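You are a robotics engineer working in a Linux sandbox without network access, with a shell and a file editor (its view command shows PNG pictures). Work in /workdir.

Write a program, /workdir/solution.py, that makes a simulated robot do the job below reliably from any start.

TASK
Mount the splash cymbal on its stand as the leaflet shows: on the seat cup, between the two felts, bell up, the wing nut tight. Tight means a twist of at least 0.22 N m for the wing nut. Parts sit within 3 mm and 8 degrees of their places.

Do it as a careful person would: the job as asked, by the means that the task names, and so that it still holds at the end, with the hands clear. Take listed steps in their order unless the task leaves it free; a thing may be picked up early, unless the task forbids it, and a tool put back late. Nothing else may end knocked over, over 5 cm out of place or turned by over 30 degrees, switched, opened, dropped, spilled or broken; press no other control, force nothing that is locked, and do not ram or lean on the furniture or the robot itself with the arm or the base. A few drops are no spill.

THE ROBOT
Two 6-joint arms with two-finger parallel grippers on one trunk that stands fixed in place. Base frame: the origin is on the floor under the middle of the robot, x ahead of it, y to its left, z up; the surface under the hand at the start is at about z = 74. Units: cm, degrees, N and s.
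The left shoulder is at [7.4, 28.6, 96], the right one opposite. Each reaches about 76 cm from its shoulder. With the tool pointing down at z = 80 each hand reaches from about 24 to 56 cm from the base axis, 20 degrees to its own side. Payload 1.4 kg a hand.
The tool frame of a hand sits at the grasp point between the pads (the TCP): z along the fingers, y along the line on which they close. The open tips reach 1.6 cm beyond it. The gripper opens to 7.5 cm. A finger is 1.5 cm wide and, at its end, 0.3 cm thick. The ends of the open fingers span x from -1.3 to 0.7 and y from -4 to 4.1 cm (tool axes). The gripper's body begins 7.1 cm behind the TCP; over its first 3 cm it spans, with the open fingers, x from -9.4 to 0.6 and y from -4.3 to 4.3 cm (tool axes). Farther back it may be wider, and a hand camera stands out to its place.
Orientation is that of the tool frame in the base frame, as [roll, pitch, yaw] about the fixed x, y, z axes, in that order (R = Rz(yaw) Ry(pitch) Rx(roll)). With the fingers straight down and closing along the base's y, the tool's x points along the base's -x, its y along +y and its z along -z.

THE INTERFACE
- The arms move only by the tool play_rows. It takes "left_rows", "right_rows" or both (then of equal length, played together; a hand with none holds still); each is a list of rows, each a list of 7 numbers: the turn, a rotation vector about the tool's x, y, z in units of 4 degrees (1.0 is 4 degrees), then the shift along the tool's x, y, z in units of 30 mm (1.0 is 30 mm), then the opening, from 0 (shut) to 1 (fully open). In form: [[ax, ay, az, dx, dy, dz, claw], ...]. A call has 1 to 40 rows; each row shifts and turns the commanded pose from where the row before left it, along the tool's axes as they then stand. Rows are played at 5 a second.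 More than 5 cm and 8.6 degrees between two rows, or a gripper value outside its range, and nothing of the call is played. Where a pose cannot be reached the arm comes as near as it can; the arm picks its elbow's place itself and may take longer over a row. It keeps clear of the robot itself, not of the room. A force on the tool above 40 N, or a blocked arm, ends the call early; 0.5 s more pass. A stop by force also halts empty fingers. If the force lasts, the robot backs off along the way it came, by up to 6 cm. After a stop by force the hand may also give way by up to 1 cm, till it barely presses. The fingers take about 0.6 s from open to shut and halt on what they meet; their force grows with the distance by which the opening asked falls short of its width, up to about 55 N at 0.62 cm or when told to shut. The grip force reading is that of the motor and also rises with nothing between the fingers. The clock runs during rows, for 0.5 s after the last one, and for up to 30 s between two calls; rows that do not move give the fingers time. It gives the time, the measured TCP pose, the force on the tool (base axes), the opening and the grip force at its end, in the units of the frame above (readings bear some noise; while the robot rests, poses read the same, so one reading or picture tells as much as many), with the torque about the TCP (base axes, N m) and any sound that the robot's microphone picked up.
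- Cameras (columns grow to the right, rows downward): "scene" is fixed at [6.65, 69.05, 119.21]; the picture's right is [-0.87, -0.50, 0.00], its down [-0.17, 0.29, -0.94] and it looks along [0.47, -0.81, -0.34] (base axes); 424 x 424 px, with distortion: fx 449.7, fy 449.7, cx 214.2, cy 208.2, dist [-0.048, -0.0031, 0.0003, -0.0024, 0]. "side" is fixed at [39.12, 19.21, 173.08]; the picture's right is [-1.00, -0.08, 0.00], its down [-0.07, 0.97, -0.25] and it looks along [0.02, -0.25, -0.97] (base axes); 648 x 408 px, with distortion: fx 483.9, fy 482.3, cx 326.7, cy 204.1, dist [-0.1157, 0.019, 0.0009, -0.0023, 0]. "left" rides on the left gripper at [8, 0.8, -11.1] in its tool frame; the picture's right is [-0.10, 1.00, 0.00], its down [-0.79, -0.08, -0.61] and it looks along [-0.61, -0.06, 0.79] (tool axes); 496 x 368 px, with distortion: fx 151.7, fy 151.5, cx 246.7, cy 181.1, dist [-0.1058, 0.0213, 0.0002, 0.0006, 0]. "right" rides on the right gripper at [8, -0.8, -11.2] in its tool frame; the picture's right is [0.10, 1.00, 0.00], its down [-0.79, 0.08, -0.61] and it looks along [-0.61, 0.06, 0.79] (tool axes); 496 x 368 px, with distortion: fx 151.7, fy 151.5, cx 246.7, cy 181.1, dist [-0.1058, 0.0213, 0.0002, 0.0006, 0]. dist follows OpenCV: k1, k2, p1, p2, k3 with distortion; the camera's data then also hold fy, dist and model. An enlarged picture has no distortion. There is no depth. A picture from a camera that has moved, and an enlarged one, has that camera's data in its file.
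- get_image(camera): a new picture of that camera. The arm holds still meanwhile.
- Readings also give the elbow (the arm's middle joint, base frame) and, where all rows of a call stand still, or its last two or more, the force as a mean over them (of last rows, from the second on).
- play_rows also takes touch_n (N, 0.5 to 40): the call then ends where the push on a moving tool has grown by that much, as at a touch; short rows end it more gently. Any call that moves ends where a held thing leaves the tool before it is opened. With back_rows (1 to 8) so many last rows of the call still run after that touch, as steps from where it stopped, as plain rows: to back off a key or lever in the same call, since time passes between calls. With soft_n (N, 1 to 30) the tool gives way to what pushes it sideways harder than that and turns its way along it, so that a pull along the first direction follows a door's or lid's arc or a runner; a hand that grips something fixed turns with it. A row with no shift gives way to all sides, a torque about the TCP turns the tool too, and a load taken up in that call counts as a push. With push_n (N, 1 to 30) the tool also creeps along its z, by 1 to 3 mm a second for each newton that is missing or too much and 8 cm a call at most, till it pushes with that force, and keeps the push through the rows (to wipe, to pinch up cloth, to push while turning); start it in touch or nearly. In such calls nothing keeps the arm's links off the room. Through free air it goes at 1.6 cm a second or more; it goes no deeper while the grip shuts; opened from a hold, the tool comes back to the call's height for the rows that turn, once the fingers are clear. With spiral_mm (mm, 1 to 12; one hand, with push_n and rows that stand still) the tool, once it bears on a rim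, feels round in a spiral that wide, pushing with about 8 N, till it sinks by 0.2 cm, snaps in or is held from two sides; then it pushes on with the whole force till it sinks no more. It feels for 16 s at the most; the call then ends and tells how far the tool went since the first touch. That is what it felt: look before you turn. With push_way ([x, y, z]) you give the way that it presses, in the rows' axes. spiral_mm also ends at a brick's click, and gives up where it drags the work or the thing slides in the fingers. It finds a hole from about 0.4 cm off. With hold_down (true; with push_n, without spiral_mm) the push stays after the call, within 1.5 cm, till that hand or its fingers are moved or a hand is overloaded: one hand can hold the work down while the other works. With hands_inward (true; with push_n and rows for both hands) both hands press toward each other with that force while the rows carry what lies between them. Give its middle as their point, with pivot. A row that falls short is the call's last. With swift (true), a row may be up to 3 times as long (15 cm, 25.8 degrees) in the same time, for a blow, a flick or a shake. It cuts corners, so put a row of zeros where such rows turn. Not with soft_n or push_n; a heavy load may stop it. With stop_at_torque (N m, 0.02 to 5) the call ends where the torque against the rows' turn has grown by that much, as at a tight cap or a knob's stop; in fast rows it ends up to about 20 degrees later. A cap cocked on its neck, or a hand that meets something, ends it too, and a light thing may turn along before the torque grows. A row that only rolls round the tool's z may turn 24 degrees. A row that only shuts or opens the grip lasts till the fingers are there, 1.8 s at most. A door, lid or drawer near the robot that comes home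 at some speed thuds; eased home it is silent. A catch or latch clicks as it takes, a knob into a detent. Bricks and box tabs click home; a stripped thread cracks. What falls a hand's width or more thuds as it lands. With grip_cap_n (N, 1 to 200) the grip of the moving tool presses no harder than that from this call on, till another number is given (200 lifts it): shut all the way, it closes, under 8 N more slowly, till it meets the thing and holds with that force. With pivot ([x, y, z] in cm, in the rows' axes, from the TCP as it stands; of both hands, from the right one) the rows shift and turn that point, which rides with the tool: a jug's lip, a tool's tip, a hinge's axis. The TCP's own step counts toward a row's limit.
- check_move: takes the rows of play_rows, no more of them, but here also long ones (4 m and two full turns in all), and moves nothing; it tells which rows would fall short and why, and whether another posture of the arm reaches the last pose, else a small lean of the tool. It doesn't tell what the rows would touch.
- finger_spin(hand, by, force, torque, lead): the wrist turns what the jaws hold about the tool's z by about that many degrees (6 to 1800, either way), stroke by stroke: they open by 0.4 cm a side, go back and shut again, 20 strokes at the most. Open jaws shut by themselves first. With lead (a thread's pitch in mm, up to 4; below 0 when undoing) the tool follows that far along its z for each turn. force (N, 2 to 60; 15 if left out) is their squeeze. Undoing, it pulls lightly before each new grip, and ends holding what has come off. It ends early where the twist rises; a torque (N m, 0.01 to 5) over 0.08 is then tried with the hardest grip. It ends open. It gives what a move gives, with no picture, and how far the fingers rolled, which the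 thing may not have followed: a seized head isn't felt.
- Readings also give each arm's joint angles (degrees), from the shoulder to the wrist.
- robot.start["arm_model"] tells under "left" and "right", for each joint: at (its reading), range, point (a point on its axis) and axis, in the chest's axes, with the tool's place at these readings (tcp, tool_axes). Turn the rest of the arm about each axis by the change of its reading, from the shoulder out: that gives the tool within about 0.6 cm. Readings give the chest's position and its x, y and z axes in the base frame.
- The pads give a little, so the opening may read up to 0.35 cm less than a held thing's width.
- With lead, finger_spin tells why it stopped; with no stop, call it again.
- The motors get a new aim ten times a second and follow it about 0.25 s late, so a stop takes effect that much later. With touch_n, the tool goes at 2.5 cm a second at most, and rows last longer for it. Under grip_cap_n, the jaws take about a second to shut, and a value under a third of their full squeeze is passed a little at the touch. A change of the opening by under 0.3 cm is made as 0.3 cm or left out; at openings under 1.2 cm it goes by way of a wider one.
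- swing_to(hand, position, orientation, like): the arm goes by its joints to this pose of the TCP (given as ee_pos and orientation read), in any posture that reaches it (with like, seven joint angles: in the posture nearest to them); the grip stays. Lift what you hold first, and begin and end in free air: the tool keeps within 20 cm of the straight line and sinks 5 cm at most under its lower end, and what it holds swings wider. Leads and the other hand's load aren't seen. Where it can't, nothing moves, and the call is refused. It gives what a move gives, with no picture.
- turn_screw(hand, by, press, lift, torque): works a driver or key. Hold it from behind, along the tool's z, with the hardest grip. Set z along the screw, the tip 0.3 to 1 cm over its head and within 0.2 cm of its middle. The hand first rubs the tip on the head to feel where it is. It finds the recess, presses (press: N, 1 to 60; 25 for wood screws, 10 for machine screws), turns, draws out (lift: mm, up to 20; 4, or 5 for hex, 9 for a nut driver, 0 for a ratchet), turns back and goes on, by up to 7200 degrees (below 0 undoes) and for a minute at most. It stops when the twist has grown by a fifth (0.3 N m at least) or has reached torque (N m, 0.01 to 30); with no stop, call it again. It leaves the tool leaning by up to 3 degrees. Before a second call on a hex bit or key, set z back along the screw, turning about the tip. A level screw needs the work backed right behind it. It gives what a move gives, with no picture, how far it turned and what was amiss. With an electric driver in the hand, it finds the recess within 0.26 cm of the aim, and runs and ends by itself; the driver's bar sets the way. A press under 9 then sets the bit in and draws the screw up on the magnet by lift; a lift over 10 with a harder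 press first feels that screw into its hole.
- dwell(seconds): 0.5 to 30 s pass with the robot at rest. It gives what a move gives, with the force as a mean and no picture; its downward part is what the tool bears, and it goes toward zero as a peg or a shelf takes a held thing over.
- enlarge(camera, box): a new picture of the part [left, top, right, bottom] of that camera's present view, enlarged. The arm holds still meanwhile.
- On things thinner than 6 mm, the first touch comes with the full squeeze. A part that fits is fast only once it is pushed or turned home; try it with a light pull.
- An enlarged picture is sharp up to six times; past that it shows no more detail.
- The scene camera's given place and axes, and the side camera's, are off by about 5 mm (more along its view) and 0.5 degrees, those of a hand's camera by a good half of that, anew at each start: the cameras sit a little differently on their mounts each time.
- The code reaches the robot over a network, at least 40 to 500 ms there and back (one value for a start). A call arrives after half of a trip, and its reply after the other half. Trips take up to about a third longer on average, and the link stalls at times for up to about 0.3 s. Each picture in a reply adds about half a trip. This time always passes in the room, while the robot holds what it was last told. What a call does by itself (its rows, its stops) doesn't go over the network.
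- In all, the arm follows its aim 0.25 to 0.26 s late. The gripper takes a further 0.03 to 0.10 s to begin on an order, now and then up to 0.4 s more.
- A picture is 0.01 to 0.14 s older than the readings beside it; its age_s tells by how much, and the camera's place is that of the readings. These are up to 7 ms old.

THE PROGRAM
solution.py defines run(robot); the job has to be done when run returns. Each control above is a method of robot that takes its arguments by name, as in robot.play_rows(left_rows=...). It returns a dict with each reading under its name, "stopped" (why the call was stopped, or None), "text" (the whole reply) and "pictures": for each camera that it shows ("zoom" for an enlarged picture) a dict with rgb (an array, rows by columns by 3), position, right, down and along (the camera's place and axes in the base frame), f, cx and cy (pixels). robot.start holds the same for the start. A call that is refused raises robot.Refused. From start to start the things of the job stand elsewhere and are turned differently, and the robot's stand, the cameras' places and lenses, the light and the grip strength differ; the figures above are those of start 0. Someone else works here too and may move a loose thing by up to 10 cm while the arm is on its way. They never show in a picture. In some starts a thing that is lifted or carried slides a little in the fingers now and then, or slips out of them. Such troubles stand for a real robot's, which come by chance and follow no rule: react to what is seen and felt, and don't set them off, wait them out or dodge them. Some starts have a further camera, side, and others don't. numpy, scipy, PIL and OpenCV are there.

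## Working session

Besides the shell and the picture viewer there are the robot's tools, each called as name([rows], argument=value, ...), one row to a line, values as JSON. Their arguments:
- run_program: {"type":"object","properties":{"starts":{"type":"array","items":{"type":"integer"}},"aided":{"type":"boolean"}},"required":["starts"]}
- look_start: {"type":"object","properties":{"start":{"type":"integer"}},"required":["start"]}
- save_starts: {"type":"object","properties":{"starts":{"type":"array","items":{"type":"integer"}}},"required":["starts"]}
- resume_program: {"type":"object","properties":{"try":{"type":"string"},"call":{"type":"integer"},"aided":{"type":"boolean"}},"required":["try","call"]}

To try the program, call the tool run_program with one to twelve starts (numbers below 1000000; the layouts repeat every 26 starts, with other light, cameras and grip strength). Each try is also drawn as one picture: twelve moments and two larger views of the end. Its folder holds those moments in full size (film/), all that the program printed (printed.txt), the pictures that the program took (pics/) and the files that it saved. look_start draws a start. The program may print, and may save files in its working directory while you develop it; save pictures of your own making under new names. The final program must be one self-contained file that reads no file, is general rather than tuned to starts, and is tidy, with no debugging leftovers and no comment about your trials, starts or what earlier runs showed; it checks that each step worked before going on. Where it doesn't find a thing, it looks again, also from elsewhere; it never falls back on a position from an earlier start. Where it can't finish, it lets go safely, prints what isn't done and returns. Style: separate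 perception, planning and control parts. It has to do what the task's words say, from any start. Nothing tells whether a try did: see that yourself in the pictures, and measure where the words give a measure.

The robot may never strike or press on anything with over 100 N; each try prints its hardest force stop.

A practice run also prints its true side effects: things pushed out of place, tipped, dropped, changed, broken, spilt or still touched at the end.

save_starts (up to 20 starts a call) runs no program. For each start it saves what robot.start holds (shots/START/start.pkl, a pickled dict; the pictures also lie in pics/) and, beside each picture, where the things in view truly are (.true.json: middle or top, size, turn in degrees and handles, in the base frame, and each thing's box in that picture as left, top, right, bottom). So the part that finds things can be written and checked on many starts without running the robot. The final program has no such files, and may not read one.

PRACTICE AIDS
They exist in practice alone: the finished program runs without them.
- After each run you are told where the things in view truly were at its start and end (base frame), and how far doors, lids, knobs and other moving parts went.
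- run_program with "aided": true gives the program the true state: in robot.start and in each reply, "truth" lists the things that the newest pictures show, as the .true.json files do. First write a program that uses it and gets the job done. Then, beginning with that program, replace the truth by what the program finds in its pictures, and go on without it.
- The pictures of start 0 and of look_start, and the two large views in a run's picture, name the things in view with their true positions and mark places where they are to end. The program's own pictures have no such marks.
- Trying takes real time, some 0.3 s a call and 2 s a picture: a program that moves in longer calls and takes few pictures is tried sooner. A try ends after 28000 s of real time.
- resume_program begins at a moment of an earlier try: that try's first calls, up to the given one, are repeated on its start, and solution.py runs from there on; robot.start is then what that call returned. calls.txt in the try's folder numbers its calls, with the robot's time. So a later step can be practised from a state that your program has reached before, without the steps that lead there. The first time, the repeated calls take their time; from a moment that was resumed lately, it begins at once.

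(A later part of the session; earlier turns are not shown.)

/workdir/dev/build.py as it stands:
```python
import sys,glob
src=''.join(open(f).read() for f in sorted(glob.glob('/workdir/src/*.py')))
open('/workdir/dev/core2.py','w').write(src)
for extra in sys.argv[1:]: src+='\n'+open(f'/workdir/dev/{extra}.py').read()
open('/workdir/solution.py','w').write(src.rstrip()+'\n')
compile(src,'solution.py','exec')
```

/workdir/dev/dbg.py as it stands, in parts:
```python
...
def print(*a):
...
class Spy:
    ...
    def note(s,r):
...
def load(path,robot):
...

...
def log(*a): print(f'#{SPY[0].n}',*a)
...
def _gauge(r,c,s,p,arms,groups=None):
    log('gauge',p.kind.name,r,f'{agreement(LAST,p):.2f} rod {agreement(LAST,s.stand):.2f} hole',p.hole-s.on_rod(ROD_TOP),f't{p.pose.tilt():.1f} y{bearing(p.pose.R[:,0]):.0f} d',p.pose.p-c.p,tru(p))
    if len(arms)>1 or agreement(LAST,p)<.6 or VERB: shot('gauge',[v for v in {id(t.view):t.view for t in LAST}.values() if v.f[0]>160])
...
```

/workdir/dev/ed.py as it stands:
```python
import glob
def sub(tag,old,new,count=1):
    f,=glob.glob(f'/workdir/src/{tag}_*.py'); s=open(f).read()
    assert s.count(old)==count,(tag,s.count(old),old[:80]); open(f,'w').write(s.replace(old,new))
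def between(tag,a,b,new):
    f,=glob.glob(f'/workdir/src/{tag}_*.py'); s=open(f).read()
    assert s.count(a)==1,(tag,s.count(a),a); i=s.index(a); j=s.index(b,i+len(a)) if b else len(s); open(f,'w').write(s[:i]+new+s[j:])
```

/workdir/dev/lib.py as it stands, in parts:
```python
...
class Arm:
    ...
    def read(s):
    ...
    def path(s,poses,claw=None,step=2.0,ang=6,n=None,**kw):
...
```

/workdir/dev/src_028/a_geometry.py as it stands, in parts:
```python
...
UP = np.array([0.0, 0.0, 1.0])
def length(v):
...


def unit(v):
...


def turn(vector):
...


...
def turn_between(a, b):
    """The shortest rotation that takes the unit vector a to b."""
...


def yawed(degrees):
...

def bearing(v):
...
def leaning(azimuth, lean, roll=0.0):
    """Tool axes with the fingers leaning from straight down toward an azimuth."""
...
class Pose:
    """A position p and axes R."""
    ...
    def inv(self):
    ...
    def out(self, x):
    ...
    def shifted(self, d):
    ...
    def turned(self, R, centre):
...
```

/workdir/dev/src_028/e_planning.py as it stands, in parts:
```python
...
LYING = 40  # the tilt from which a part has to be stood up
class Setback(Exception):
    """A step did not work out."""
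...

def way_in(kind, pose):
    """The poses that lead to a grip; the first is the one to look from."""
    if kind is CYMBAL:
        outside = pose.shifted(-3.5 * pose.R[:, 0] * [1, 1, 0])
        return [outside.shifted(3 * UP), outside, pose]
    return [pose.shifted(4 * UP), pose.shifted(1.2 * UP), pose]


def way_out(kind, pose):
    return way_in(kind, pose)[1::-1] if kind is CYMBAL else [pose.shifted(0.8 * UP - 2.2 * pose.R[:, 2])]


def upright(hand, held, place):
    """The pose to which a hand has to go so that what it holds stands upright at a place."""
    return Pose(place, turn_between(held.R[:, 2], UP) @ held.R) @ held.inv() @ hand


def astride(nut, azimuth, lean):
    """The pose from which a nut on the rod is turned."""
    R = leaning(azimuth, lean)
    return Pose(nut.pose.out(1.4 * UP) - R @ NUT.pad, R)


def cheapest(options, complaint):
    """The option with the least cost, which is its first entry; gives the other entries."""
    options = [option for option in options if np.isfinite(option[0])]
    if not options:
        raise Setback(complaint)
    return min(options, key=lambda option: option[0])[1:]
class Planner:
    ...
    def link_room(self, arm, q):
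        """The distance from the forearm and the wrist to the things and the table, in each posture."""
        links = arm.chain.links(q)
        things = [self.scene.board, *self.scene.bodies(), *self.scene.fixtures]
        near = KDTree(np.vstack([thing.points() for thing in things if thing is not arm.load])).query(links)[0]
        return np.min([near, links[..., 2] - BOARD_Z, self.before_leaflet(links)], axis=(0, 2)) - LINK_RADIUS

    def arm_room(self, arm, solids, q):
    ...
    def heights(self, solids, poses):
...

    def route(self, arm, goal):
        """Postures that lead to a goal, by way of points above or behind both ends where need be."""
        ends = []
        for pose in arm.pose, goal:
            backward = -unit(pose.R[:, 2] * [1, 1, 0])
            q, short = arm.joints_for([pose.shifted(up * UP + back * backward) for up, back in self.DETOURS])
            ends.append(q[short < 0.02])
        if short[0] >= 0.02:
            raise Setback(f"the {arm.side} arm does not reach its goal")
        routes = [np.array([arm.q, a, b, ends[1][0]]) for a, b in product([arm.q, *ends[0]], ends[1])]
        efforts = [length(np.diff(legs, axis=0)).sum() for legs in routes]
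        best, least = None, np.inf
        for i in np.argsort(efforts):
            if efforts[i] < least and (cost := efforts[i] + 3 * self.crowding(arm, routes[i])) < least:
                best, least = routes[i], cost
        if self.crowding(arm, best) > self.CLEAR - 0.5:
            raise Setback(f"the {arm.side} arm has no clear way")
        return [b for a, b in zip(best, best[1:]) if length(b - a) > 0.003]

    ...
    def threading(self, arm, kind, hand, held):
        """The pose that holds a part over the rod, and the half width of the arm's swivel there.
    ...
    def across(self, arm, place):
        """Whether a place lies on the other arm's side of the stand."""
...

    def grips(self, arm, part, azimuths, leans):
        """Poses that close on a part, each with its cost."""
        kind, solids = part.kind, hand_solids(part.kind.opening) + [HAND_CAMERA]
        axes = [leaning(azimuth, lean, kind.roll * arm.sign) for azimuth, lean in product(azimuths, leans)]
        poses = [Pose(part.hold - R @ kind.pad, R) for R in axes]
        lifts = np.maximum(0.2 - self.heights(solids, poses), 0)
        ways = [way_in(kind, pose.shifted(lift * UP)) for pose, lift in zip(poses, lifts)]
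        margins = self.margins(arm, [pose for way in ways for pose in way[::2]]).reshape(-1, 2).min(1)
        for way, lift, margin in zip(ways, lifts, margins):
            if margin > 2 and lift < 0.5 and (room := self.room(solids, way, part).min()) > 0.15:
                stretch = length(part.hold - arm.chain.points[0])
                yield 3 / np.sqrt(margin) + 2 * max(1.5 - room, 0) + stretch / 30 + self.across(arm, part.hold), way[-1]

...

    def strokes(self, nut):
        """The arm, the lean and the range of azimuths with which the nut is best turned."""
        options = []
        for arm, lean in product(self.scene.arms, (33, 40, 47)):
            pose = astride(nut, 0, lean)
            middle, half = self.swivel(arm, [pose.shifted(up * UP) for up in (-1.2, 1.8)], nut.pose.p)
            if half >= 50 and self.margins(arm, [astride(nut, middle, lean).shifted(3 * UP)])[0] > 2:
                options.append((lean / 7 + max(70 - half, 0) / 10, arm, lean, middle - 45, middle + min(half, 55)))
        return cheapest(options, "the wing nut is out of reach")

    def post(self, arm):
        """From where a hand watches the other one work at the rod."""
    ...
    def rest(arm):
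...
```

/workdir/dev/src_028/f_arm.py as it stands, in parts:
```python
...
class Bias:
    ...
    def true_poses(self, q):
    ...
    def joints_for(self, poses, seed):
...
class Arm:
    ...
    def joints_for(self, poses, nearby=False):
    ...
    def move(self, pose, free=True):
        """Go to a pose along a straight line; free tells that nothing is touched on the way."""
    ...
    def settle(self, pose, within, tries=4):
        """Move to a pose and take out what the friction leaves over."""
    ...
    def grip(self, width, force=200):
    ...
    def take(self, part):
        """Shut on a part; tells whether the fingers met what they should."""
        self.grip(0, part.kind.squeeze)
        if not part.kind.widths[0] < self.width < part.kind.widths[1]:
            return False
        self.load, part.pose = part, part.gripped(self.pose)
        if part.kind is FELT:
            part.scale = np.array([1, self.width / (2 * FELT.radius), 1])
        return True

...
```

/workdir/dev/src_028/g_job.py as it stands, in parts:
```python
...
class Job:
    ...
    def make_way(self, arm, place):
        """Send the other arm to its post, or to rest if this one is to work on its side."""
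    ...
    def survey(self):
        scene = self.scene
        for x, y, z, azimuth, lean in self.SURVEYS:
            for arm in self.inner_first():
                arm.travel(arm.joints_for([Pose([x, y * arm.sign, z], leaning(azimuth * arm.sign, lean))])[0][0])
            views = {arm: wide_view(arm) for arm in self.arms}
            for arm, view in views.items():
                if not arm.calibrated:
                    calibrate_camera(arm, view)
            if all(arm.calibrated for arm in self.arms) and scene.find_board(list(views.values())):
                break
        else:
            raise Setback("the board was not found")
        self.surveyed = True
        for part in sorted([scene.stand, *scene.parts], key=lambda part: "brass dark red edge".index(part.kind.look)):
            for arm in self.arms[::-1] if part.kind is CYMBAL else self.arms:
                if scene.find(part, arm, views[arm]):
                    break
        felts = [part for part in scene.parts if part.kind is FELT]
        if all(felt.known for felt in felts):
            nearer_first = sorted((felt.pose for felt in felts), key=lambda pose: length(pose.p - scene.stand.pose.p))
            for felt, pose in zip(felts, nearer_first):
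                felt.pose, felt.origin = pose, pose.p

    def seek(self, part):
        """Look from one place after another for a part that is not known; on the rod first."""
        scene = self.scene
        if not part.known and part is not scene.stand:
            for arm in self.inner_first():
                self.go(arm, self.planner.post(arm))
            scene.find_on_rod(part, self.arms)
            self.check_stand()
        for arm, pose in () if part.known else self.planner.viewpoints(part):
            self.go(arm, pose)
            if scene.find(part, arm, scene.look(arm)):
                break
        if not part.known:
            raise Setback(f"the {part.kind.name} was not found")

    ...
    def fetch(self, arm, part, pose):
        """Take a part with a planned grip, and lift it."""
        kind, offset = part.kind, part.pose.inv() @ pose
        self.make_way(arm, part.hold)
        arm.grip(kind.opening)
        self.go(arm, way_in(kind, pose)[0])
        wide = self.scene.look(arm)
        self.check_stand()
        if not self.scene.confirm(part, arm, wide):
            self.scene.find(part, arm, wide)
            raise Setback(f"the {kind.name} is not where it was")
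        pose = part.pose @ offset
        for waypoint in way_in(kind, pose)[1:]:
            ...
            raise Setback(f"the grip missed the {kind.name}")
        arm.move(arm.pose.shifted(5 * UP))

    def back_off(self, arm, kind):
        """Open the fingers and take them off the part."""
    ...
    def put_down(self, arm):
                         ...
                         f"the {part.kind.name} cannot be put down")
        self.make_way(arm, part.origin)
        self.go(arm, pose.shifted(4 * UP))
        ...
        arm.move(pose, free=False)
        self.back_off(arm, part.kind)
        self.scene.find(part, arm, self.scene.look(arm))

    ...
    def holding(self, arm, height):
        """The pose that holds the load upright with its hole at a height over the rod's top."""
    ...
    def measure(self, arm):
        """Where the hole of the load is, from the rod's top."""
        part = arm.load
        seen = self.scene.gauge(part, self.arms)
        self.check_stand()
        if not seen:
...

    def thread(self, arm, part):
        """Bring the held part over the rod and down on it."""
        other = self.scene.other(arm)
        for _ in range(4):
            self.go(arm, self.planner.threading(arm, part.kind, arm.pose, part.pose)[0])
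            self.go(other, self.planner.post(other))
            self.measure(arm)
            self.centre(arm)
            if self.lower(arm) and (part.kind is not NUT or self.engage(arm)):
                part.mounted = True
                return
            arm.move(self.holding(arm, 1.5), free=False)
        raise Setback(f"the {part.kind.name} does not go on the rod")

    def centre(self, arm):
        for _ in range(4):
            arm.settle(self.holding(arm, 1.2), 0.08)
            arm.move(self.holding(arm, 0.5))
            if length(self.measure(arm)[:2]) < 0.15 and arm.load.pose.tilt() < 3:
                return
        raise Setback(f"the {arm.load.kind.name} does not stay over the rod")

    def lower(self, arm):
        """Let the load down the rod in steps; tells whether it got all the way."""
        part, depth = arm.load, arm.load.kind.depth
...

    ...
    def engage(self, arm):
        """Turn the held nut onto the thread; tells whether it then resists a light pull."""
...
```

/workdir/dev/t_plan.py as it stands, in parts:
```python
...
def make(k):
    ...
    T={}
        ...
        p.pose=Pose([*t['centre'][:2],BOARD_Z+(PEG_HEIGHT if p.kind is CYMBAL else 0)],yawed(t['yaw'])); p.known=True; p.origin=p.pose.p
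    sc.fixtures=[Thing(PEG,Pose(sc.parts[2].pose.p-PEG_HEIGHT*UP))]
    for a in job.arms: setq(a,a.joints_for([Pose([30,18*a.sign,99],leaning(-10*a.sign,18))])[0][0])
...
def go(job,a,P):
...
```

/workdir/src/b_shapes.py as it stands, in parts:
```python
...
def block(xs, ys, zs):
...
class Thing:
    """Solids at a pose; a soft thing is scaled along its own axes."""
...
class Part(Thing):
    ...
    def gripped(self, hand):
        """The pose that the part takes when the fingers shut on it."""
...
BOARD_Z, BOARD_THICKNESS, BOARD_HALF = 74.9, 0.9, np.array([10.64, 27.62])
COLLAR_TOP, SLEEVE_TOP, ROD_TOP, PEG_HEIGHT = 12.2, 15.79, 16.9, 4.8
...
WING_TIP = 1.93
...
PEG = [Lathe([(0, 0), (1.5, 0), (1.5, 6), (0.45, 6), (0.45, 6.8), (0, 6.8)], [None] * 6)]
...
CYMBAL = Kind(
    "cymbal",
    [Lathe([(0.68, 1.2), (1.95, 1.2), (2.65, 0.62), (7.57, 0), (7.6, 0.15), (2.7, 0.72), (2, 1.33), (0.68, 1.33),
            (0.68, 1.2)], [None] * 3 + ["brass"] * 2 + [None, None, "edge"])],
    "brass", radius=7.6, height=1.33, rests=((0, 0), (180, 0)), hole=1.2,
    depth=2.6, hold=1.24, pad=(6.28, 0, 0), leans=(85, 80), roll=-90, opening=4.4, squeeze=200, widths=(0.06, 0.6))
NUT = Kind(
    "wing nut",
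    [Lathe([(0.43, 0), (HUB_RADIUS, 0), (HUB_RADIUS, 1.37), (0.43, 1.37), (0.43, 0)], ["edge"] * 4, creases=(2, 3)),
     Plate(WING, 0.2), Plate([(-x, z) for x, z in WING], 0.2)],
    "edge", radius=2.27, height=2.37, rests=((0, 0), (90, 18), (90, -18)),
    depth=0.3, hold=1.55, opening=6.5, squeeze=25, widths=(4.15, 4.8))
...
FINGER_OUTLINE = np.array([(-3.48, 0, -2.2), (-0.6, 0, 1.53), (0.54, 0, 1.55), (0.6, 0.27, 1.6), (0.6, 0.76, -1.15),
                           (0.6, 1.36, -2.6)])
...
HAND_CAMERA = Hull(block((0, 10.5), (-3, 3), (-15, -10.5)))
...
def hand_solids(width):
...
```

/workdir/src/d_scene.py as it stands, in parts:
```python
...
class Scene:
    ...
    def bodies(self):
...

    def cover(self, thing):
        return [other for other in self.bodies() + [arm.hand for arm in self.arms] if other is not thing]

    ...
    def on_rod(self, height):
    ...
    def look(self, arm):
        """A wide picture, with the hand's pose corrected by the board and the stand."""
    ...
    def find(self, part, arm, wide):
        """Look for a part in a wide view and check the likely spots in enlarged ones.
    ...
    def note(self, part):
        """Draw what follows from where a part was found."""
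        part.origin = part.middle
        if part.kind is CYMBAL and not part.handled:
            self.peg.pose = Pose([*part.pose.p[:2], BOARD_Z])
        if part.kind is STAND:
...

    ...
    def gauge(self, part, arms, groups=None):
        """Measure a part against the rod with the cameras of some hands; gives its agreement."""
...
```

```bash
cd /workdir && python3 - <<'E'
import sys; sys.path.insert(0,'dev')
from ed import *
sub('d','if part.kind is CYMBAL and not part.handled:','if part.kind is CYMBAL and not part.handled and part.pose.p[2] > BOARD_Z + PEG_HEIGHT - 1:')
sub('d','''    def cover(self, thing):''','''    def obstacles(self, apart):
        """Points on all things but one."""
        return np.vstack([thing.points() for thing in (self.peg, *self.bodies()) if thing is not apart])

    def cover(self, thing):''')
sub('e','''        things = [self.scene.board, *self.scene.bodies(), *self.scene.fixtures]
        near = KDTree(np.vstack([thing.points() for thing in things if thing is not arm.load])).query(links)[0]
''','''        near = KDTree(self.scene.obstacles(arm.load)).query(links)[0]
''')
sub('e','''        things = [self.scene.board, *self.scene.bodies(), *self.scene.fixtures]
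        points = np.vstack([thing.points() for thing in things if thing is not apart])
        corners = np.vstack([solid.points for solid in solids])
''','''        points, corners = self.scene.obstacles(apart), np.vstack([solid.points for solid in solids])
''')
between('e','def way_in(kind, pose):','def upright(','''def way_in(kind, pose):
    """The poses that lead to a grip; the first is the one to look from."""
    if kind is CYMBAL:
        outside = pose.shifted(-3.5 * pose.R[:, 0])
        return [outside.shifted(3 * UP), outside, pose]
    up = unit(UP - pose.R[2, 1] * pose.R[:, 1])
    return [pose.shifted(4 * up), pose.shifted(1.2 * up), pose]


def way_out(kind, pose):
    return way_in(kind, pose)[1::-1] if kind is CYMBAL else [pose.shifted(0.8 * UP - 2.2 * pose.R[:, 2])]


def grip_on(part, R):
    """The pose with given axes in which the fingers close on a part.

    One wing tip of a lying nut is on the ground: the fingers' lowest corners aim at the tips,
    and the finger on that side is the lower one.
    """
    if part.kind is not NUT or part.pose.tilt() < LYING:
        return Pose(part.hold - R @ part.kind.pad, R)
    wings = part.pose.R[:, 0] * np.sign(part.pose.R[:, 0] @ R[:, 1])
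    R = turn_between(R[:, 1], unit(2 * R[:, 1] + wings)) @ R
    corner = min(FINGER_OUTLINE[1:4] * [1, 0, 1] @ R.T, key=lambda corner: corner[2])
    return Pose(part.pose.out(WING_TIP * UP) - 0.5 * UP - corner, R)


''')
between('e','    def grips(self, arm, part, azimuths, leans):','    def strokes(self, nut):','''    def grips(self, arm, part, axes):
        """Poses that close on a part, each with its cost."""
        kind, solids = part.kind, hand_solids(part.kind.opening) + [HAND_CAMERA]
        poses = [grip_on(part, R) for R in axes]
        lifts = np.maximum(0.2 - self.heights(solids, poses), 0)
        ways = [way_in(kind, pose.shifted(lift * UP)) for pose, lift in zip(poses, lifts)]
        margins = self.margins(arm, [pose for way in ways for pose in way[::2]]).reshape(-1, 2).min(1)
        remote = length(part.hold - arm.chain.points[0]) / 30 + self.across(arm, part.hold)
        for way, lift, margin in zip(ways, lifts, margins):
            if margin > 2 and lift < 0.5 and (room := self.room(solids, way, part).min()) > 0.15:
                yield 3 / np.sqrt(margin) + 2 * max(1.5 - room, 0) + remote, way[-1]

    def grasp(self, part):
        """The arm and the pose with which a part that stands or leans is best taken to the rod."""
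        kind, options = part.kind, []
        tilt = turn_between(UP, part.pose.R[:, 2])
        azimuths = bearing(tilt.T @ part.pose.R[:, 0]) + np.array([-90, 90]) if kind is NUT else range(-180, 180, 10)
        frames = [np.eye(3)] if part.pose.tilt() < 6 else [tilt] if kind is CYMBAL else [tilt, np.eye(3)]
        for arm, lean, frame in product(self.scene.arms, kind.leans, frames):
            axes = [frame @ leaning(azimuth, lean, kind.roll * arm.sign) for azimuth in azimuths]
            for cost, pose in sorted(self.grips(arm, part, axes), key=lambda grip: grip[0])[:2 * len(frames) - 1]:
                over_rod, half = self.threading(arm, kind, pose, part.gripped(pose))
                narrow = max((60 if kind is NUT else 25) - half, 0) / 10 if half >= 0 else np.inf
                options.append((cost + narrow + abs(180 - over_rod.tilt() - kind.leans[0]) / 15, arm, pose))
        return cheapest(options, f"the {kind.name} cannot be gripped")

    def free_spot(self, part):
        """Where a part is put down: the cymbal on its peg, any other on the board, clear of the rest."""
        if part.kind is CYMBAL:
            return self.scene.peg.pose.p + PEG_HEIGHT * UP
        spots = self.scene.board.pose.out(block(range(-7, 6), range(-24, 25), [0]))
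        room = KDTree(self.scene.obstacles(part)[:, :2]).query(spots[:, :2])[0]
        return spots[(length(spots - part.origin) + 4 * np.maximum(6 - room, 0)).argmin()]

    def setting_down(self, arm, part, hand, held):
        """Poses that put a part down, each with its cost.

        A part that leans a little falls upright by itself. One that cannot be stood up at once
        is laid with its top toward the robot, from where it can.
        """
        solids, spot = hand_solids(part.kind.opening) + [HAND_CAMERA], self.free_spot(part)
        level, leaning_axis = upright(hand, held, spot), unit(np.cross(UP, held.R[:, 2]))
        outward = unit((spot - arm.chain.points[0]) * [1, 1, 0])
        poses, costs = [], []
        for tilt, yaw in product((0,) if part.kind is CYMBAL else (0, 10, 20, 30, held.tilt()), range(0, 360, 15)):
            pose = level.turned(yawed(yaw) @ turn(leaning_axis * np.radians(tilt)), spot)
            placed = Thing(part.solids, pose @ hand.inv() @ held)
            poses.append(pose.shifted((spot[2] - placed.points()[:, 2].min()) * UP))
            costs.append(tilt / 10 + (tilt > LYING) * 4 * (1 + placed.pose.R[:, 2] @ outward))
        drops = np.maximum(0.15 - self.heights(solids, poses), 0)
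        poses = [pose.shifted(drop * UP) for pose, drop in zip(poses, drops)]
        margins = np.minimum(*(self.margins(arm, [pose.shifted(up * UP) for pose in poses]) for up in (0, 4)))
        for pose, cost, margin, drop, height in zip(poses, costs, margins, drops, self.heights(solids[:2], poses)):
            if margin > 2 and drop < 1 and (room := self.room(solids, [pose], part)[0]) > 0.15:
                yield cost + 3 / np.sqrt(margin) + 2 * max(1.5 - room, 0) + 4 * drop, pose

    def righting(self, part):
        """The arm and the pose with which a lying part is best taken to be stood up."""
        azimuth, options = bearing(part.pose.R[:, 2]), []
        axes = [leaning(azimuth, lean) for lean in (-35, -28, -20, -10, 10, 25)]
        axes += [leaning(azimuth + 180, lean) for lean in (46, 42, 35)]
        for arm in self.scene.arms:
            for cost, pose in self.grips(arm, part, axes):
                endings = [ending for ending, _ in self.setting_down(arm, part, pose, part.pose)]
                options.append((cost + min(endings, default=np.inf), arm, pose))
        return cheapest(options, f"the {part.kind.name} cannot be stood up")

''')
sub('e','''        for pose, cost, margin, drop, height in zip(poses, costs, margins, drops, self.heights(solids[:2], poses)):''','''        for pose, cost, margin, drop in zip(poses, costs, margins, drops):''')
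between('e','    def route(self, arm, goal):','''        best, least = None''','''    def route(self, arm, goal):
        """Postures that lead to a goal, by way of points above or behind both ends where need be.

        A load is rather lifted to its height first than carried up on a slant.
        """
        ends = []
        for pose in arm.pose, goal:
            backward = -unit(pose.R[:, 2] * [1, 1, 0])
            q, short = arm.joints_for([pose.shifted(up * UP + back * backward) for up, back in self.DETOURS])
            ends.append(q[short < 0.02])
        if short[0] >= 0.02:
            raise Setback(f"the {arm.side} arm does not reach its goal")
        routes = [np.array([arm.q, a, b, ends[1][0]]) for a, b in product([arm.q, *ends[0]], ends[1])]
        efforts = [length(np.diff(legs, axis=0)).sum() for legs in routes]
        if arm.load:
            efforts += 0.05 * np.maximum([goal.p[2] - arm.bias.true_poses(legs[1])[0].p[2] for legs in routes], 0)
''')
# ---------------- arm
sub('f','''        self.load, part.pose = part, part.gripped(self.pose)
''','''        self.load, part.pose, part.handled = part, part.gripped(self.pose), True
''')
# ---------------- job
sub('g','felt.pose, felt.origin = pose, pose.p','felt.pose = pose\n                scene.note(felt)')
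sub('g','if not part.known and part is not scene.stand:','if part.handled and not part.known:')
sub('g','''        self.go(arm, way_in(kind, pose)[0])
        wide = self.scene.look(arm)
''','''        for up in (7, 0) if kind is CYMBAL else (0,):  # from close by, the cymbal hides most of the board
            self.go(arm, way_in(kind, pose)[0].shifted(up * UP))
            wide = self.scene.look(arm)
''')
sub('g','arm.move(arm.pose.shifted(5 * UP))','arm.move(arm.pose.shifted(4 * UP))')
sub('g','self.make_way(arm, part.origin)','self.make_way(arm, self.planner.free_spot(part))')
sub('g','''        self.back_off(arm, part.kind)
        self.scene.find(part, arm, self.scene.look(arm))''','''        part.origin = part.middle
        self.back_off(arm, part.kind)
        self.scene.find(part, arm, self.scene.look(arm))''')
sub('g','''        seen = self.scene.gauge(part, self.arms)
''','''        seen = self.scene.gauge(part, self.arms) >= GLIMPSED
''')
between('g','    def thread(self, arm, part):','    def lower(self, arm):','''    def thread(self, arm, part):
        """Bring the held part over the rod and down on it."""
        other = self.scene.other(arm)
        self.go(arm, self.planner.threading(arm, part.kind, arm.pose, part.pose)[0])
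        self.go(other, self.planner.post(other))
        self.measure(arm)
        for _ in range(6):
            self.go(arm, self.planner.threading(arm, part.kind, arm.pose, part.pose)[0])
            if self.centre(arm) and self.lower(arm) and (part.kind is not NUT or self.engage(arm)):
                part.mounted = True
                return
            arm.move(self.holding(arm, 1.5), free=False)
        raise Setback(f"the {part.kind.name} does not go on the rod")

    def centre(self, arm):
        """Bring the load's hole just over the rod, coming from above; tells whether it got there."""
        for tolerance in 0.15, 0.15, 0.18, 0.22:
            arm.settle(self.holding(arm, 1.2), 0.08)
            arm.move(self.holding(arm, 0.5))
            if length(self.measure(arm)[:2]) < tolerance and arm.load.pose.tilt() < 3:
                return True
        return False

''')
s=open('dev/t_plan.py').read()
s=s.replace("sc.fixtures=[Thing(PEG,Pose(sc.parts[2].pose.p-PEG_HEIGHT*UP))]","sc.note(sc.cymbal)")
open('dev/t_plan.py','w').write(s)
s=open('dev/dbg.py').read()
s=s.replace("log('gauge',p.kind.name,r,","log('gauge',p.kind.name,r>=GLIMPSED,")
open('dev/dbg.py','w').write(s)
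E
python3 dev/build.py dbg; python3 dev/t_plan.py 0 2 5 11; cat dev/t_right.py
```

```text
start 0 [45.  -3.  74.9] [array([26.8, 22.4]), array([25.3, 22.4])] 6
   seat cup  right az 20 lean 32 m 36 room 2.6 0.7s -> az 35 lean 32 70.0 [1 c0.0 0.0s][1 c0.0 0.1s][2 c0.0 0.1s][0 c0.0 0.0s] gap 6.9
   felt      right az 20 lean 32 m 28 room 1.5 0.6s -> az 35 lean 32 75.0 [0 c0.0 0.0s][3 c0.0 0.2s][2 c0.0 0.1s][0 c0.0 0.0s] gap 6.3
   cymbal    left az -60 lean 80 m 23 room 4.1 0.2s -> az -78 lean 90 22.5 [1 c0.0 0.0s][1 c0.0 0.1s][2 c0.0 0.1s][0 c0.0 0.0s] gap 5.5
   felt      right az 10 lean 32 m 32 room 4.9 0.6s -> az 35 lean 32 75.0 [1 c0.0 0.1s][1 c0.0 0.0s][2 c0.0 0.1s][0 c0.0 0.0s] gap 6.3
   wing nut  right az 25 lean 32 m 36 room 5.0 0.3s -> az 83 lean 32 72.5 [0 c0.0 0.0s][2 c0.0 0.1s][2 c0.0 0.1s][0 c0.0 0.0s] gap 2.8
   strokes right [33, np.float64(-10.0), np.float64(90.0)] [1 c0.0 0.0s] [2 c0.0 0.1s]
start 2 [50.   2.  74.9] [array([21.2, 22.4]), array([22.2, 22.4])] 6
   seat cup  right az 30 lean 32 m 31 room 3.1 0.8s -> az 37 lean 32 32.5 [1 c0.0 0.0s][1 c0.0 0.0s][2 c0.0 0.1s][0 c0.0 0.0s] gap 6.6
   felt      right az 20 lean 32 m 20 room 2.3 0.6s -> az 35 lean 32 40.0 [0 c0.0 0.0s][3 c0.0 0.1s][2 c0.0 0.1s][0 c0.0 0.0s] gap 6.7
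   cymbal    left az -50 lean 80 m 27 room 4.1 0.2s -> az -68 lean 90 27.5 [1 c0.0 0.0s][1 c0.0 0.1s][3 c0.0 0.1s][0 c0.0 0.0s] gap 5.5
   felt      right az 10 lean 32 m 27 room 4.4 0.6s -> az 35 lean 32 40.0 [1 c0.0 0.1s][1 c0.0 0.0s][2 c0.0 0.1s][0 c0.0 0.0s] gap 6.7
   wing nut  right az 25 lean 45 m 37 room 6.3 0.3s -> az 88 lean 45 57.5 [0 c0.0 0.0s][3 c0.0 0.2s][2 c0.0 0.1s][0 c0.0 0.0s] gap 9.2
   strokes left [33, np.float64(-77.5), np.float64(22.5)] [1 c0.0 0.1s] [2 c0.0 0.1s]
start 5 [40.   7.  74.9] [array([27.5, 22.4]), array([30.9, 22.4])] 6
   seat cup  right az 40 lean 32 m 36 room 3.8 0.9s -> az 48 lean 32 62.5 [1 c0.0 0.0s][1 c0.0 0.1s][2 c0.0 0.1s][0 c0.0 0.0s] gap 5.5
   felt      right az 30 lean 32 m 29 room 2.2 0.9s -> az 48 lean 32 67.5 [0 c0.0 0.0s][3 c0.0 0.2s][2 c0.0 0.1s][0 c0.0 0.0s] gap 5.3
   cymbal    left az -50 lean 80 m 16 room 4.1 0.2s -> az -83 lean 90 7.5 [1 c0.0 0.0s][1 c0.0 0.1s][2 c0.0 0.2s][0 c0.0 0.0s] gap 5.7
   felt      right az 30 lean 32 m 34 room 4.2 0.9s -> az 47 lean 32 67.5 [1 c0.0 0.1s][1 c0.0 0.0s][2 c0.0 0.1s][0 c0.0 0.0s] gap 5.3
   wing nut  right az 25 lean 32 m 32 room 4.9 0.4s -> az 97 lean 32 62.5 [0 c0.0 0.0s][3 c0.0 0.1s][2 c0.0 0.1s][0 c0.0 0.0s] gap 3.8
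   strokes left [33, np.float64(-77.5), np.float64(22.5)] [1 c0.0 0.1s] [2 c0.0 0.1s]
start 11 [50.  -8.  74.9] [array([22.9, 22.4]), array([18.7, 22.4])] 6
   seat cup  right az 20 lean 32 m 34 room 3.7 0.7s -> az 25 lean 32 65.0 [1 c0.0 0.0s][1 c0.0 0.0s][2 c0.0 0.1s][0 c0.0 0.0s] gap 8.1
   felt      right az 10 lean 32 m 25 room 2.7 0.6s -> az 28 lean 32 67.5 [0 c0.0 0.0s][3 c0.0 0.2s][2 c0.0 0.1s][0 c0.0 0.0s] gap 6.7
   cymbal    left az -60 lean 80 m 26 room 4.1 0.3s -> az -58 lean 90 32.5 [1 c0.0 0.0s][1 c0.0 0.1s][3 c0.0 0.2s][0 c0.0 0.0s] gap 5.4
   felt      right az 0 lean 32 m 27 room 5.2 0.6s -> az 27 lean 32 67.5 [2 c0.0 0.1s][1 c0.0 0.0s][2 c0.0 0.1s][0 c0.0 0.0s] gap 6.7
   wing nut  right az 25 lean 32 m 34 room 4.9 0.3s -> az 78 lean 32 67.5 [0 c0.0 0.0s][3 c0.0 0.2s][2 c0.0 0.1s][0 c0.0 0.0s] gap 2.2
   strokes right [33, np.float64(-20.0), np.float64(80.0)] [1 c0.0 0.1s] [2 c0.0 0.1s]
import sys; sys.path.insert(0,'/workdir/dev')
from t_plan import *
for k,i in eval(sys.argv[1]):
    job=make(k); sc=job.scene; pl=job.planner; n=sc.parts[i]; spot=n.pose.p; print('start',k,n.kind.name,spot)
    G=list(resting_poses(n,spot,BOARD_Z))[int(sys.argv[2]) if len(sys.argv)>2 else 1]
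    out=[]
    for P in G:
        n.pose=P; t=time.time()
        try:
            a,H=pl.righting(n); D,=cheapest(pl.setting_down(a,n,H,n.pose),''); res=(D@H.inv()@n.pose).tilt()
            sg=lambda P:np.degrees(np.arctan2(-P.R[2,0],-P.R[2,2]))
            out.append(f'{bearing(P.R[:,2]):.0f}:{a.side[0]}{sg(H):.0f}>{sg(D):.0f} r{res:.0f} m{pl.margins(a,[H,D]).min():.0f}')
        except Setback: out.append(f'{bearing(P.R[:,2]):.0f}:FAIL')
    print('   ',' | '.join(out),f'{time.time()-t:.1f}s')
```

```bash
cd /workdir && cat > dev/t_cy.py <<'E'
import sys; sys.path.insert(0,'/workdir/dev')
from t_plan import *
np.set_printoptions(precision=0,suppress=True,linewidth=200)
for k in (0,2,4,5,11):
    job=make(k); sc=job.scene; pl=job.planner; p=sc.cymbal; a,P=pl.grasp(p); held=p.gripped(P); a.load=p
    print(k,sc.stand.pose.p)
    for tl in (0,5):
      for h in (2.2,-2.6):
        top=sc.on_rod(ROD_TOP-1.2+h); H=upright(P,held,top); H=H.turned(turn(np.cross(H.R[:,2],-UP)*np.radians(tl)),top+1.2*UP)
        Ps=[H.turned(yawed(az-bearing(H.R[:,2])),top) for az in range(-120,21,10)]
        q,short=a.joints_for(Ps); c=a.chain; m=np.minimum((q-c.low)/[1,1,3,1,1,1],c.high-q)
        print('  ',tl,h,' '.join(f'{np.degrees(x.min()):3.0f}/{x.argmin()}' if s<.02 else '    -' for x,s in zip(m,short)))
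print('        ',' '.join(f'{az:5d}' for az in range(-120,21,10)))
E
python3 dev/t_cy.py
```

```text
0 [45. -3. 75.]
   0 2.2     -     -   7/4  16/4  20/5  20/5  16/3  10/3   5/3   1/3     -     -     -  -0/3   3/3
   0 -2.6     -     -   7/4  16/4  20/5  15/3   9/3   2/3     -     -     -     -     -     -     -
   5 2.2     -     -   9/4  17/4  24/2  26/5  24/5  20/3  15/3  11/3   9/3   8/3  10/3  11/5   1/5
   5 -2.6     -     -   9/4  17/4  23/2  26/5  18/3  11/3   6/3   1/3     -     -  -1/3   6/3   1/5
2 [50.  2. 75.]
   0 2.2     -     -   1/4  10/4  19/4  20/5  20/5  16/3  11/3   6/3   2/3  -0/3     -  -0/3   2/3
   0 -2.6     -     -   1/4  10/4  18/2  20/5  16/3   9/3   3/3     -     -     -     -     -     -
   5 2.2     -     -     -  11/4  19/2  23/2  26/5  24/5  20/3  15/3  12/3  10/3  10/3  13/3  10/5
   5 -2.6     -     -     -  11/4  19/2  23/2  26/5  19/3  12/3   6/3   2/3  -0/3  -1/3   2/3  10/3
4 [45.  7. 75.]
   0 2.2     -     -     -   5/4  14/4  18/3  12/3   7/3   1/3     -     -     -     -     -     -
   0 -2.6     -     -     -   5/4  14/4  12/3   5/3     -     -     -     -     -     -     -     -
   5 2.2     -     -     -   7/4  15/4  23/4  26/3  18/3  12/3   6/3   2/3  -1/3     -   2/3   9/3
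   5 -2.6     -     -     -   7/4  15/4  23/4  17/3   9/3   2/3     -     -     -     -     -     -
5 [40.  7. 75.]
   0 2.2     -     -     -   6/4  15/4  10/3   4/3     -     -     -     -     -     -     -     -
   0 -2.6     -     -     -   6/4   8/3   2/3     -     -     -     -     -     -     -     -     -
   5 2.2     -     -   3/4   7/4  15/4  24/4  18/3  11/3   4/3     -     -     -     -     -   5/5
   5 -2.6     -     -   3/4   7/4  15/4  18/3   8/3  -0/3     -     -     -     -     -     -     -
11 [50. -8. 75.]
   0 2.2     -     -     -   8/2  15/2  20/2  20/5  20/5  16/3  13/3  10/3   9/3  10/3  12/3  14/4
   0 -2.6     -     -     -   7/2  14/2  19/2  20/5  15/3  10/3   5/3   3/3   1/3   2/3   4/3   8/3
   5 2.2     -     -     -   8/2  15/2  20/2  24/5  22/5  21/5  20/5  19/5  17/5  15/5  11/5   3/5
   5 -2.6     -     -     -   8/2  15/2  20/2  24/2  22/5  18/3  13/3  11/3  11/3  13/3  11/5   3/5
          -120  -110  -100   -90   -80   -70   -60   -50   -40   -30   -20   -10     0    10    20
```

```bash
cd /workdir; ls; wc -l src/*.py; ls dev; ls runs | tail -20
```

```text
dev
pics
runs
shots
solution.py
src
start0
  106 src/a_geometry.py
  256 src/b_shapes.py
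  168 src/c_fitting.py
  324 src/d_scene.py
  312 src/e_planning.py
  242 src/f_arm.py
  316 src/g_job.py
 1724 total
__pycache__
ba.py
ba2.py
ba22.pkl
build.py
core.py
core2.py
cymreach.py
dbg.py
dims.py
ed.py
err.py
err2.py
err3.py
fing.py
holdreach.py
kin.py
lib.py
mont.py
ov.py
reach.py
reg0.py
res.sh
shapes.py
src_028
src_old
swreach.py
t.py
t_cy.py
t_fr.py
t_miss.py
t_plan.py
t_right.py
t_spots.py
vis.py
x_base.py
x_cup.py
x_cym.py
x_cym2.py
x_felt.py
x_find.py
x_motion.py
x_nut.py
x_res.py
x_short.py
x_state.py
x_top.py
x_turn.py
x_turn2.py
026_start10
026_start2
026_start3
026_start4
027_start0
027_start10
027_start2
027_start4
028_start26
028_start27
028_start28
028_start29
028_start30
028_start31
028_start32
028_start33
028_start34
028_start35
028_start37
028_start38
```

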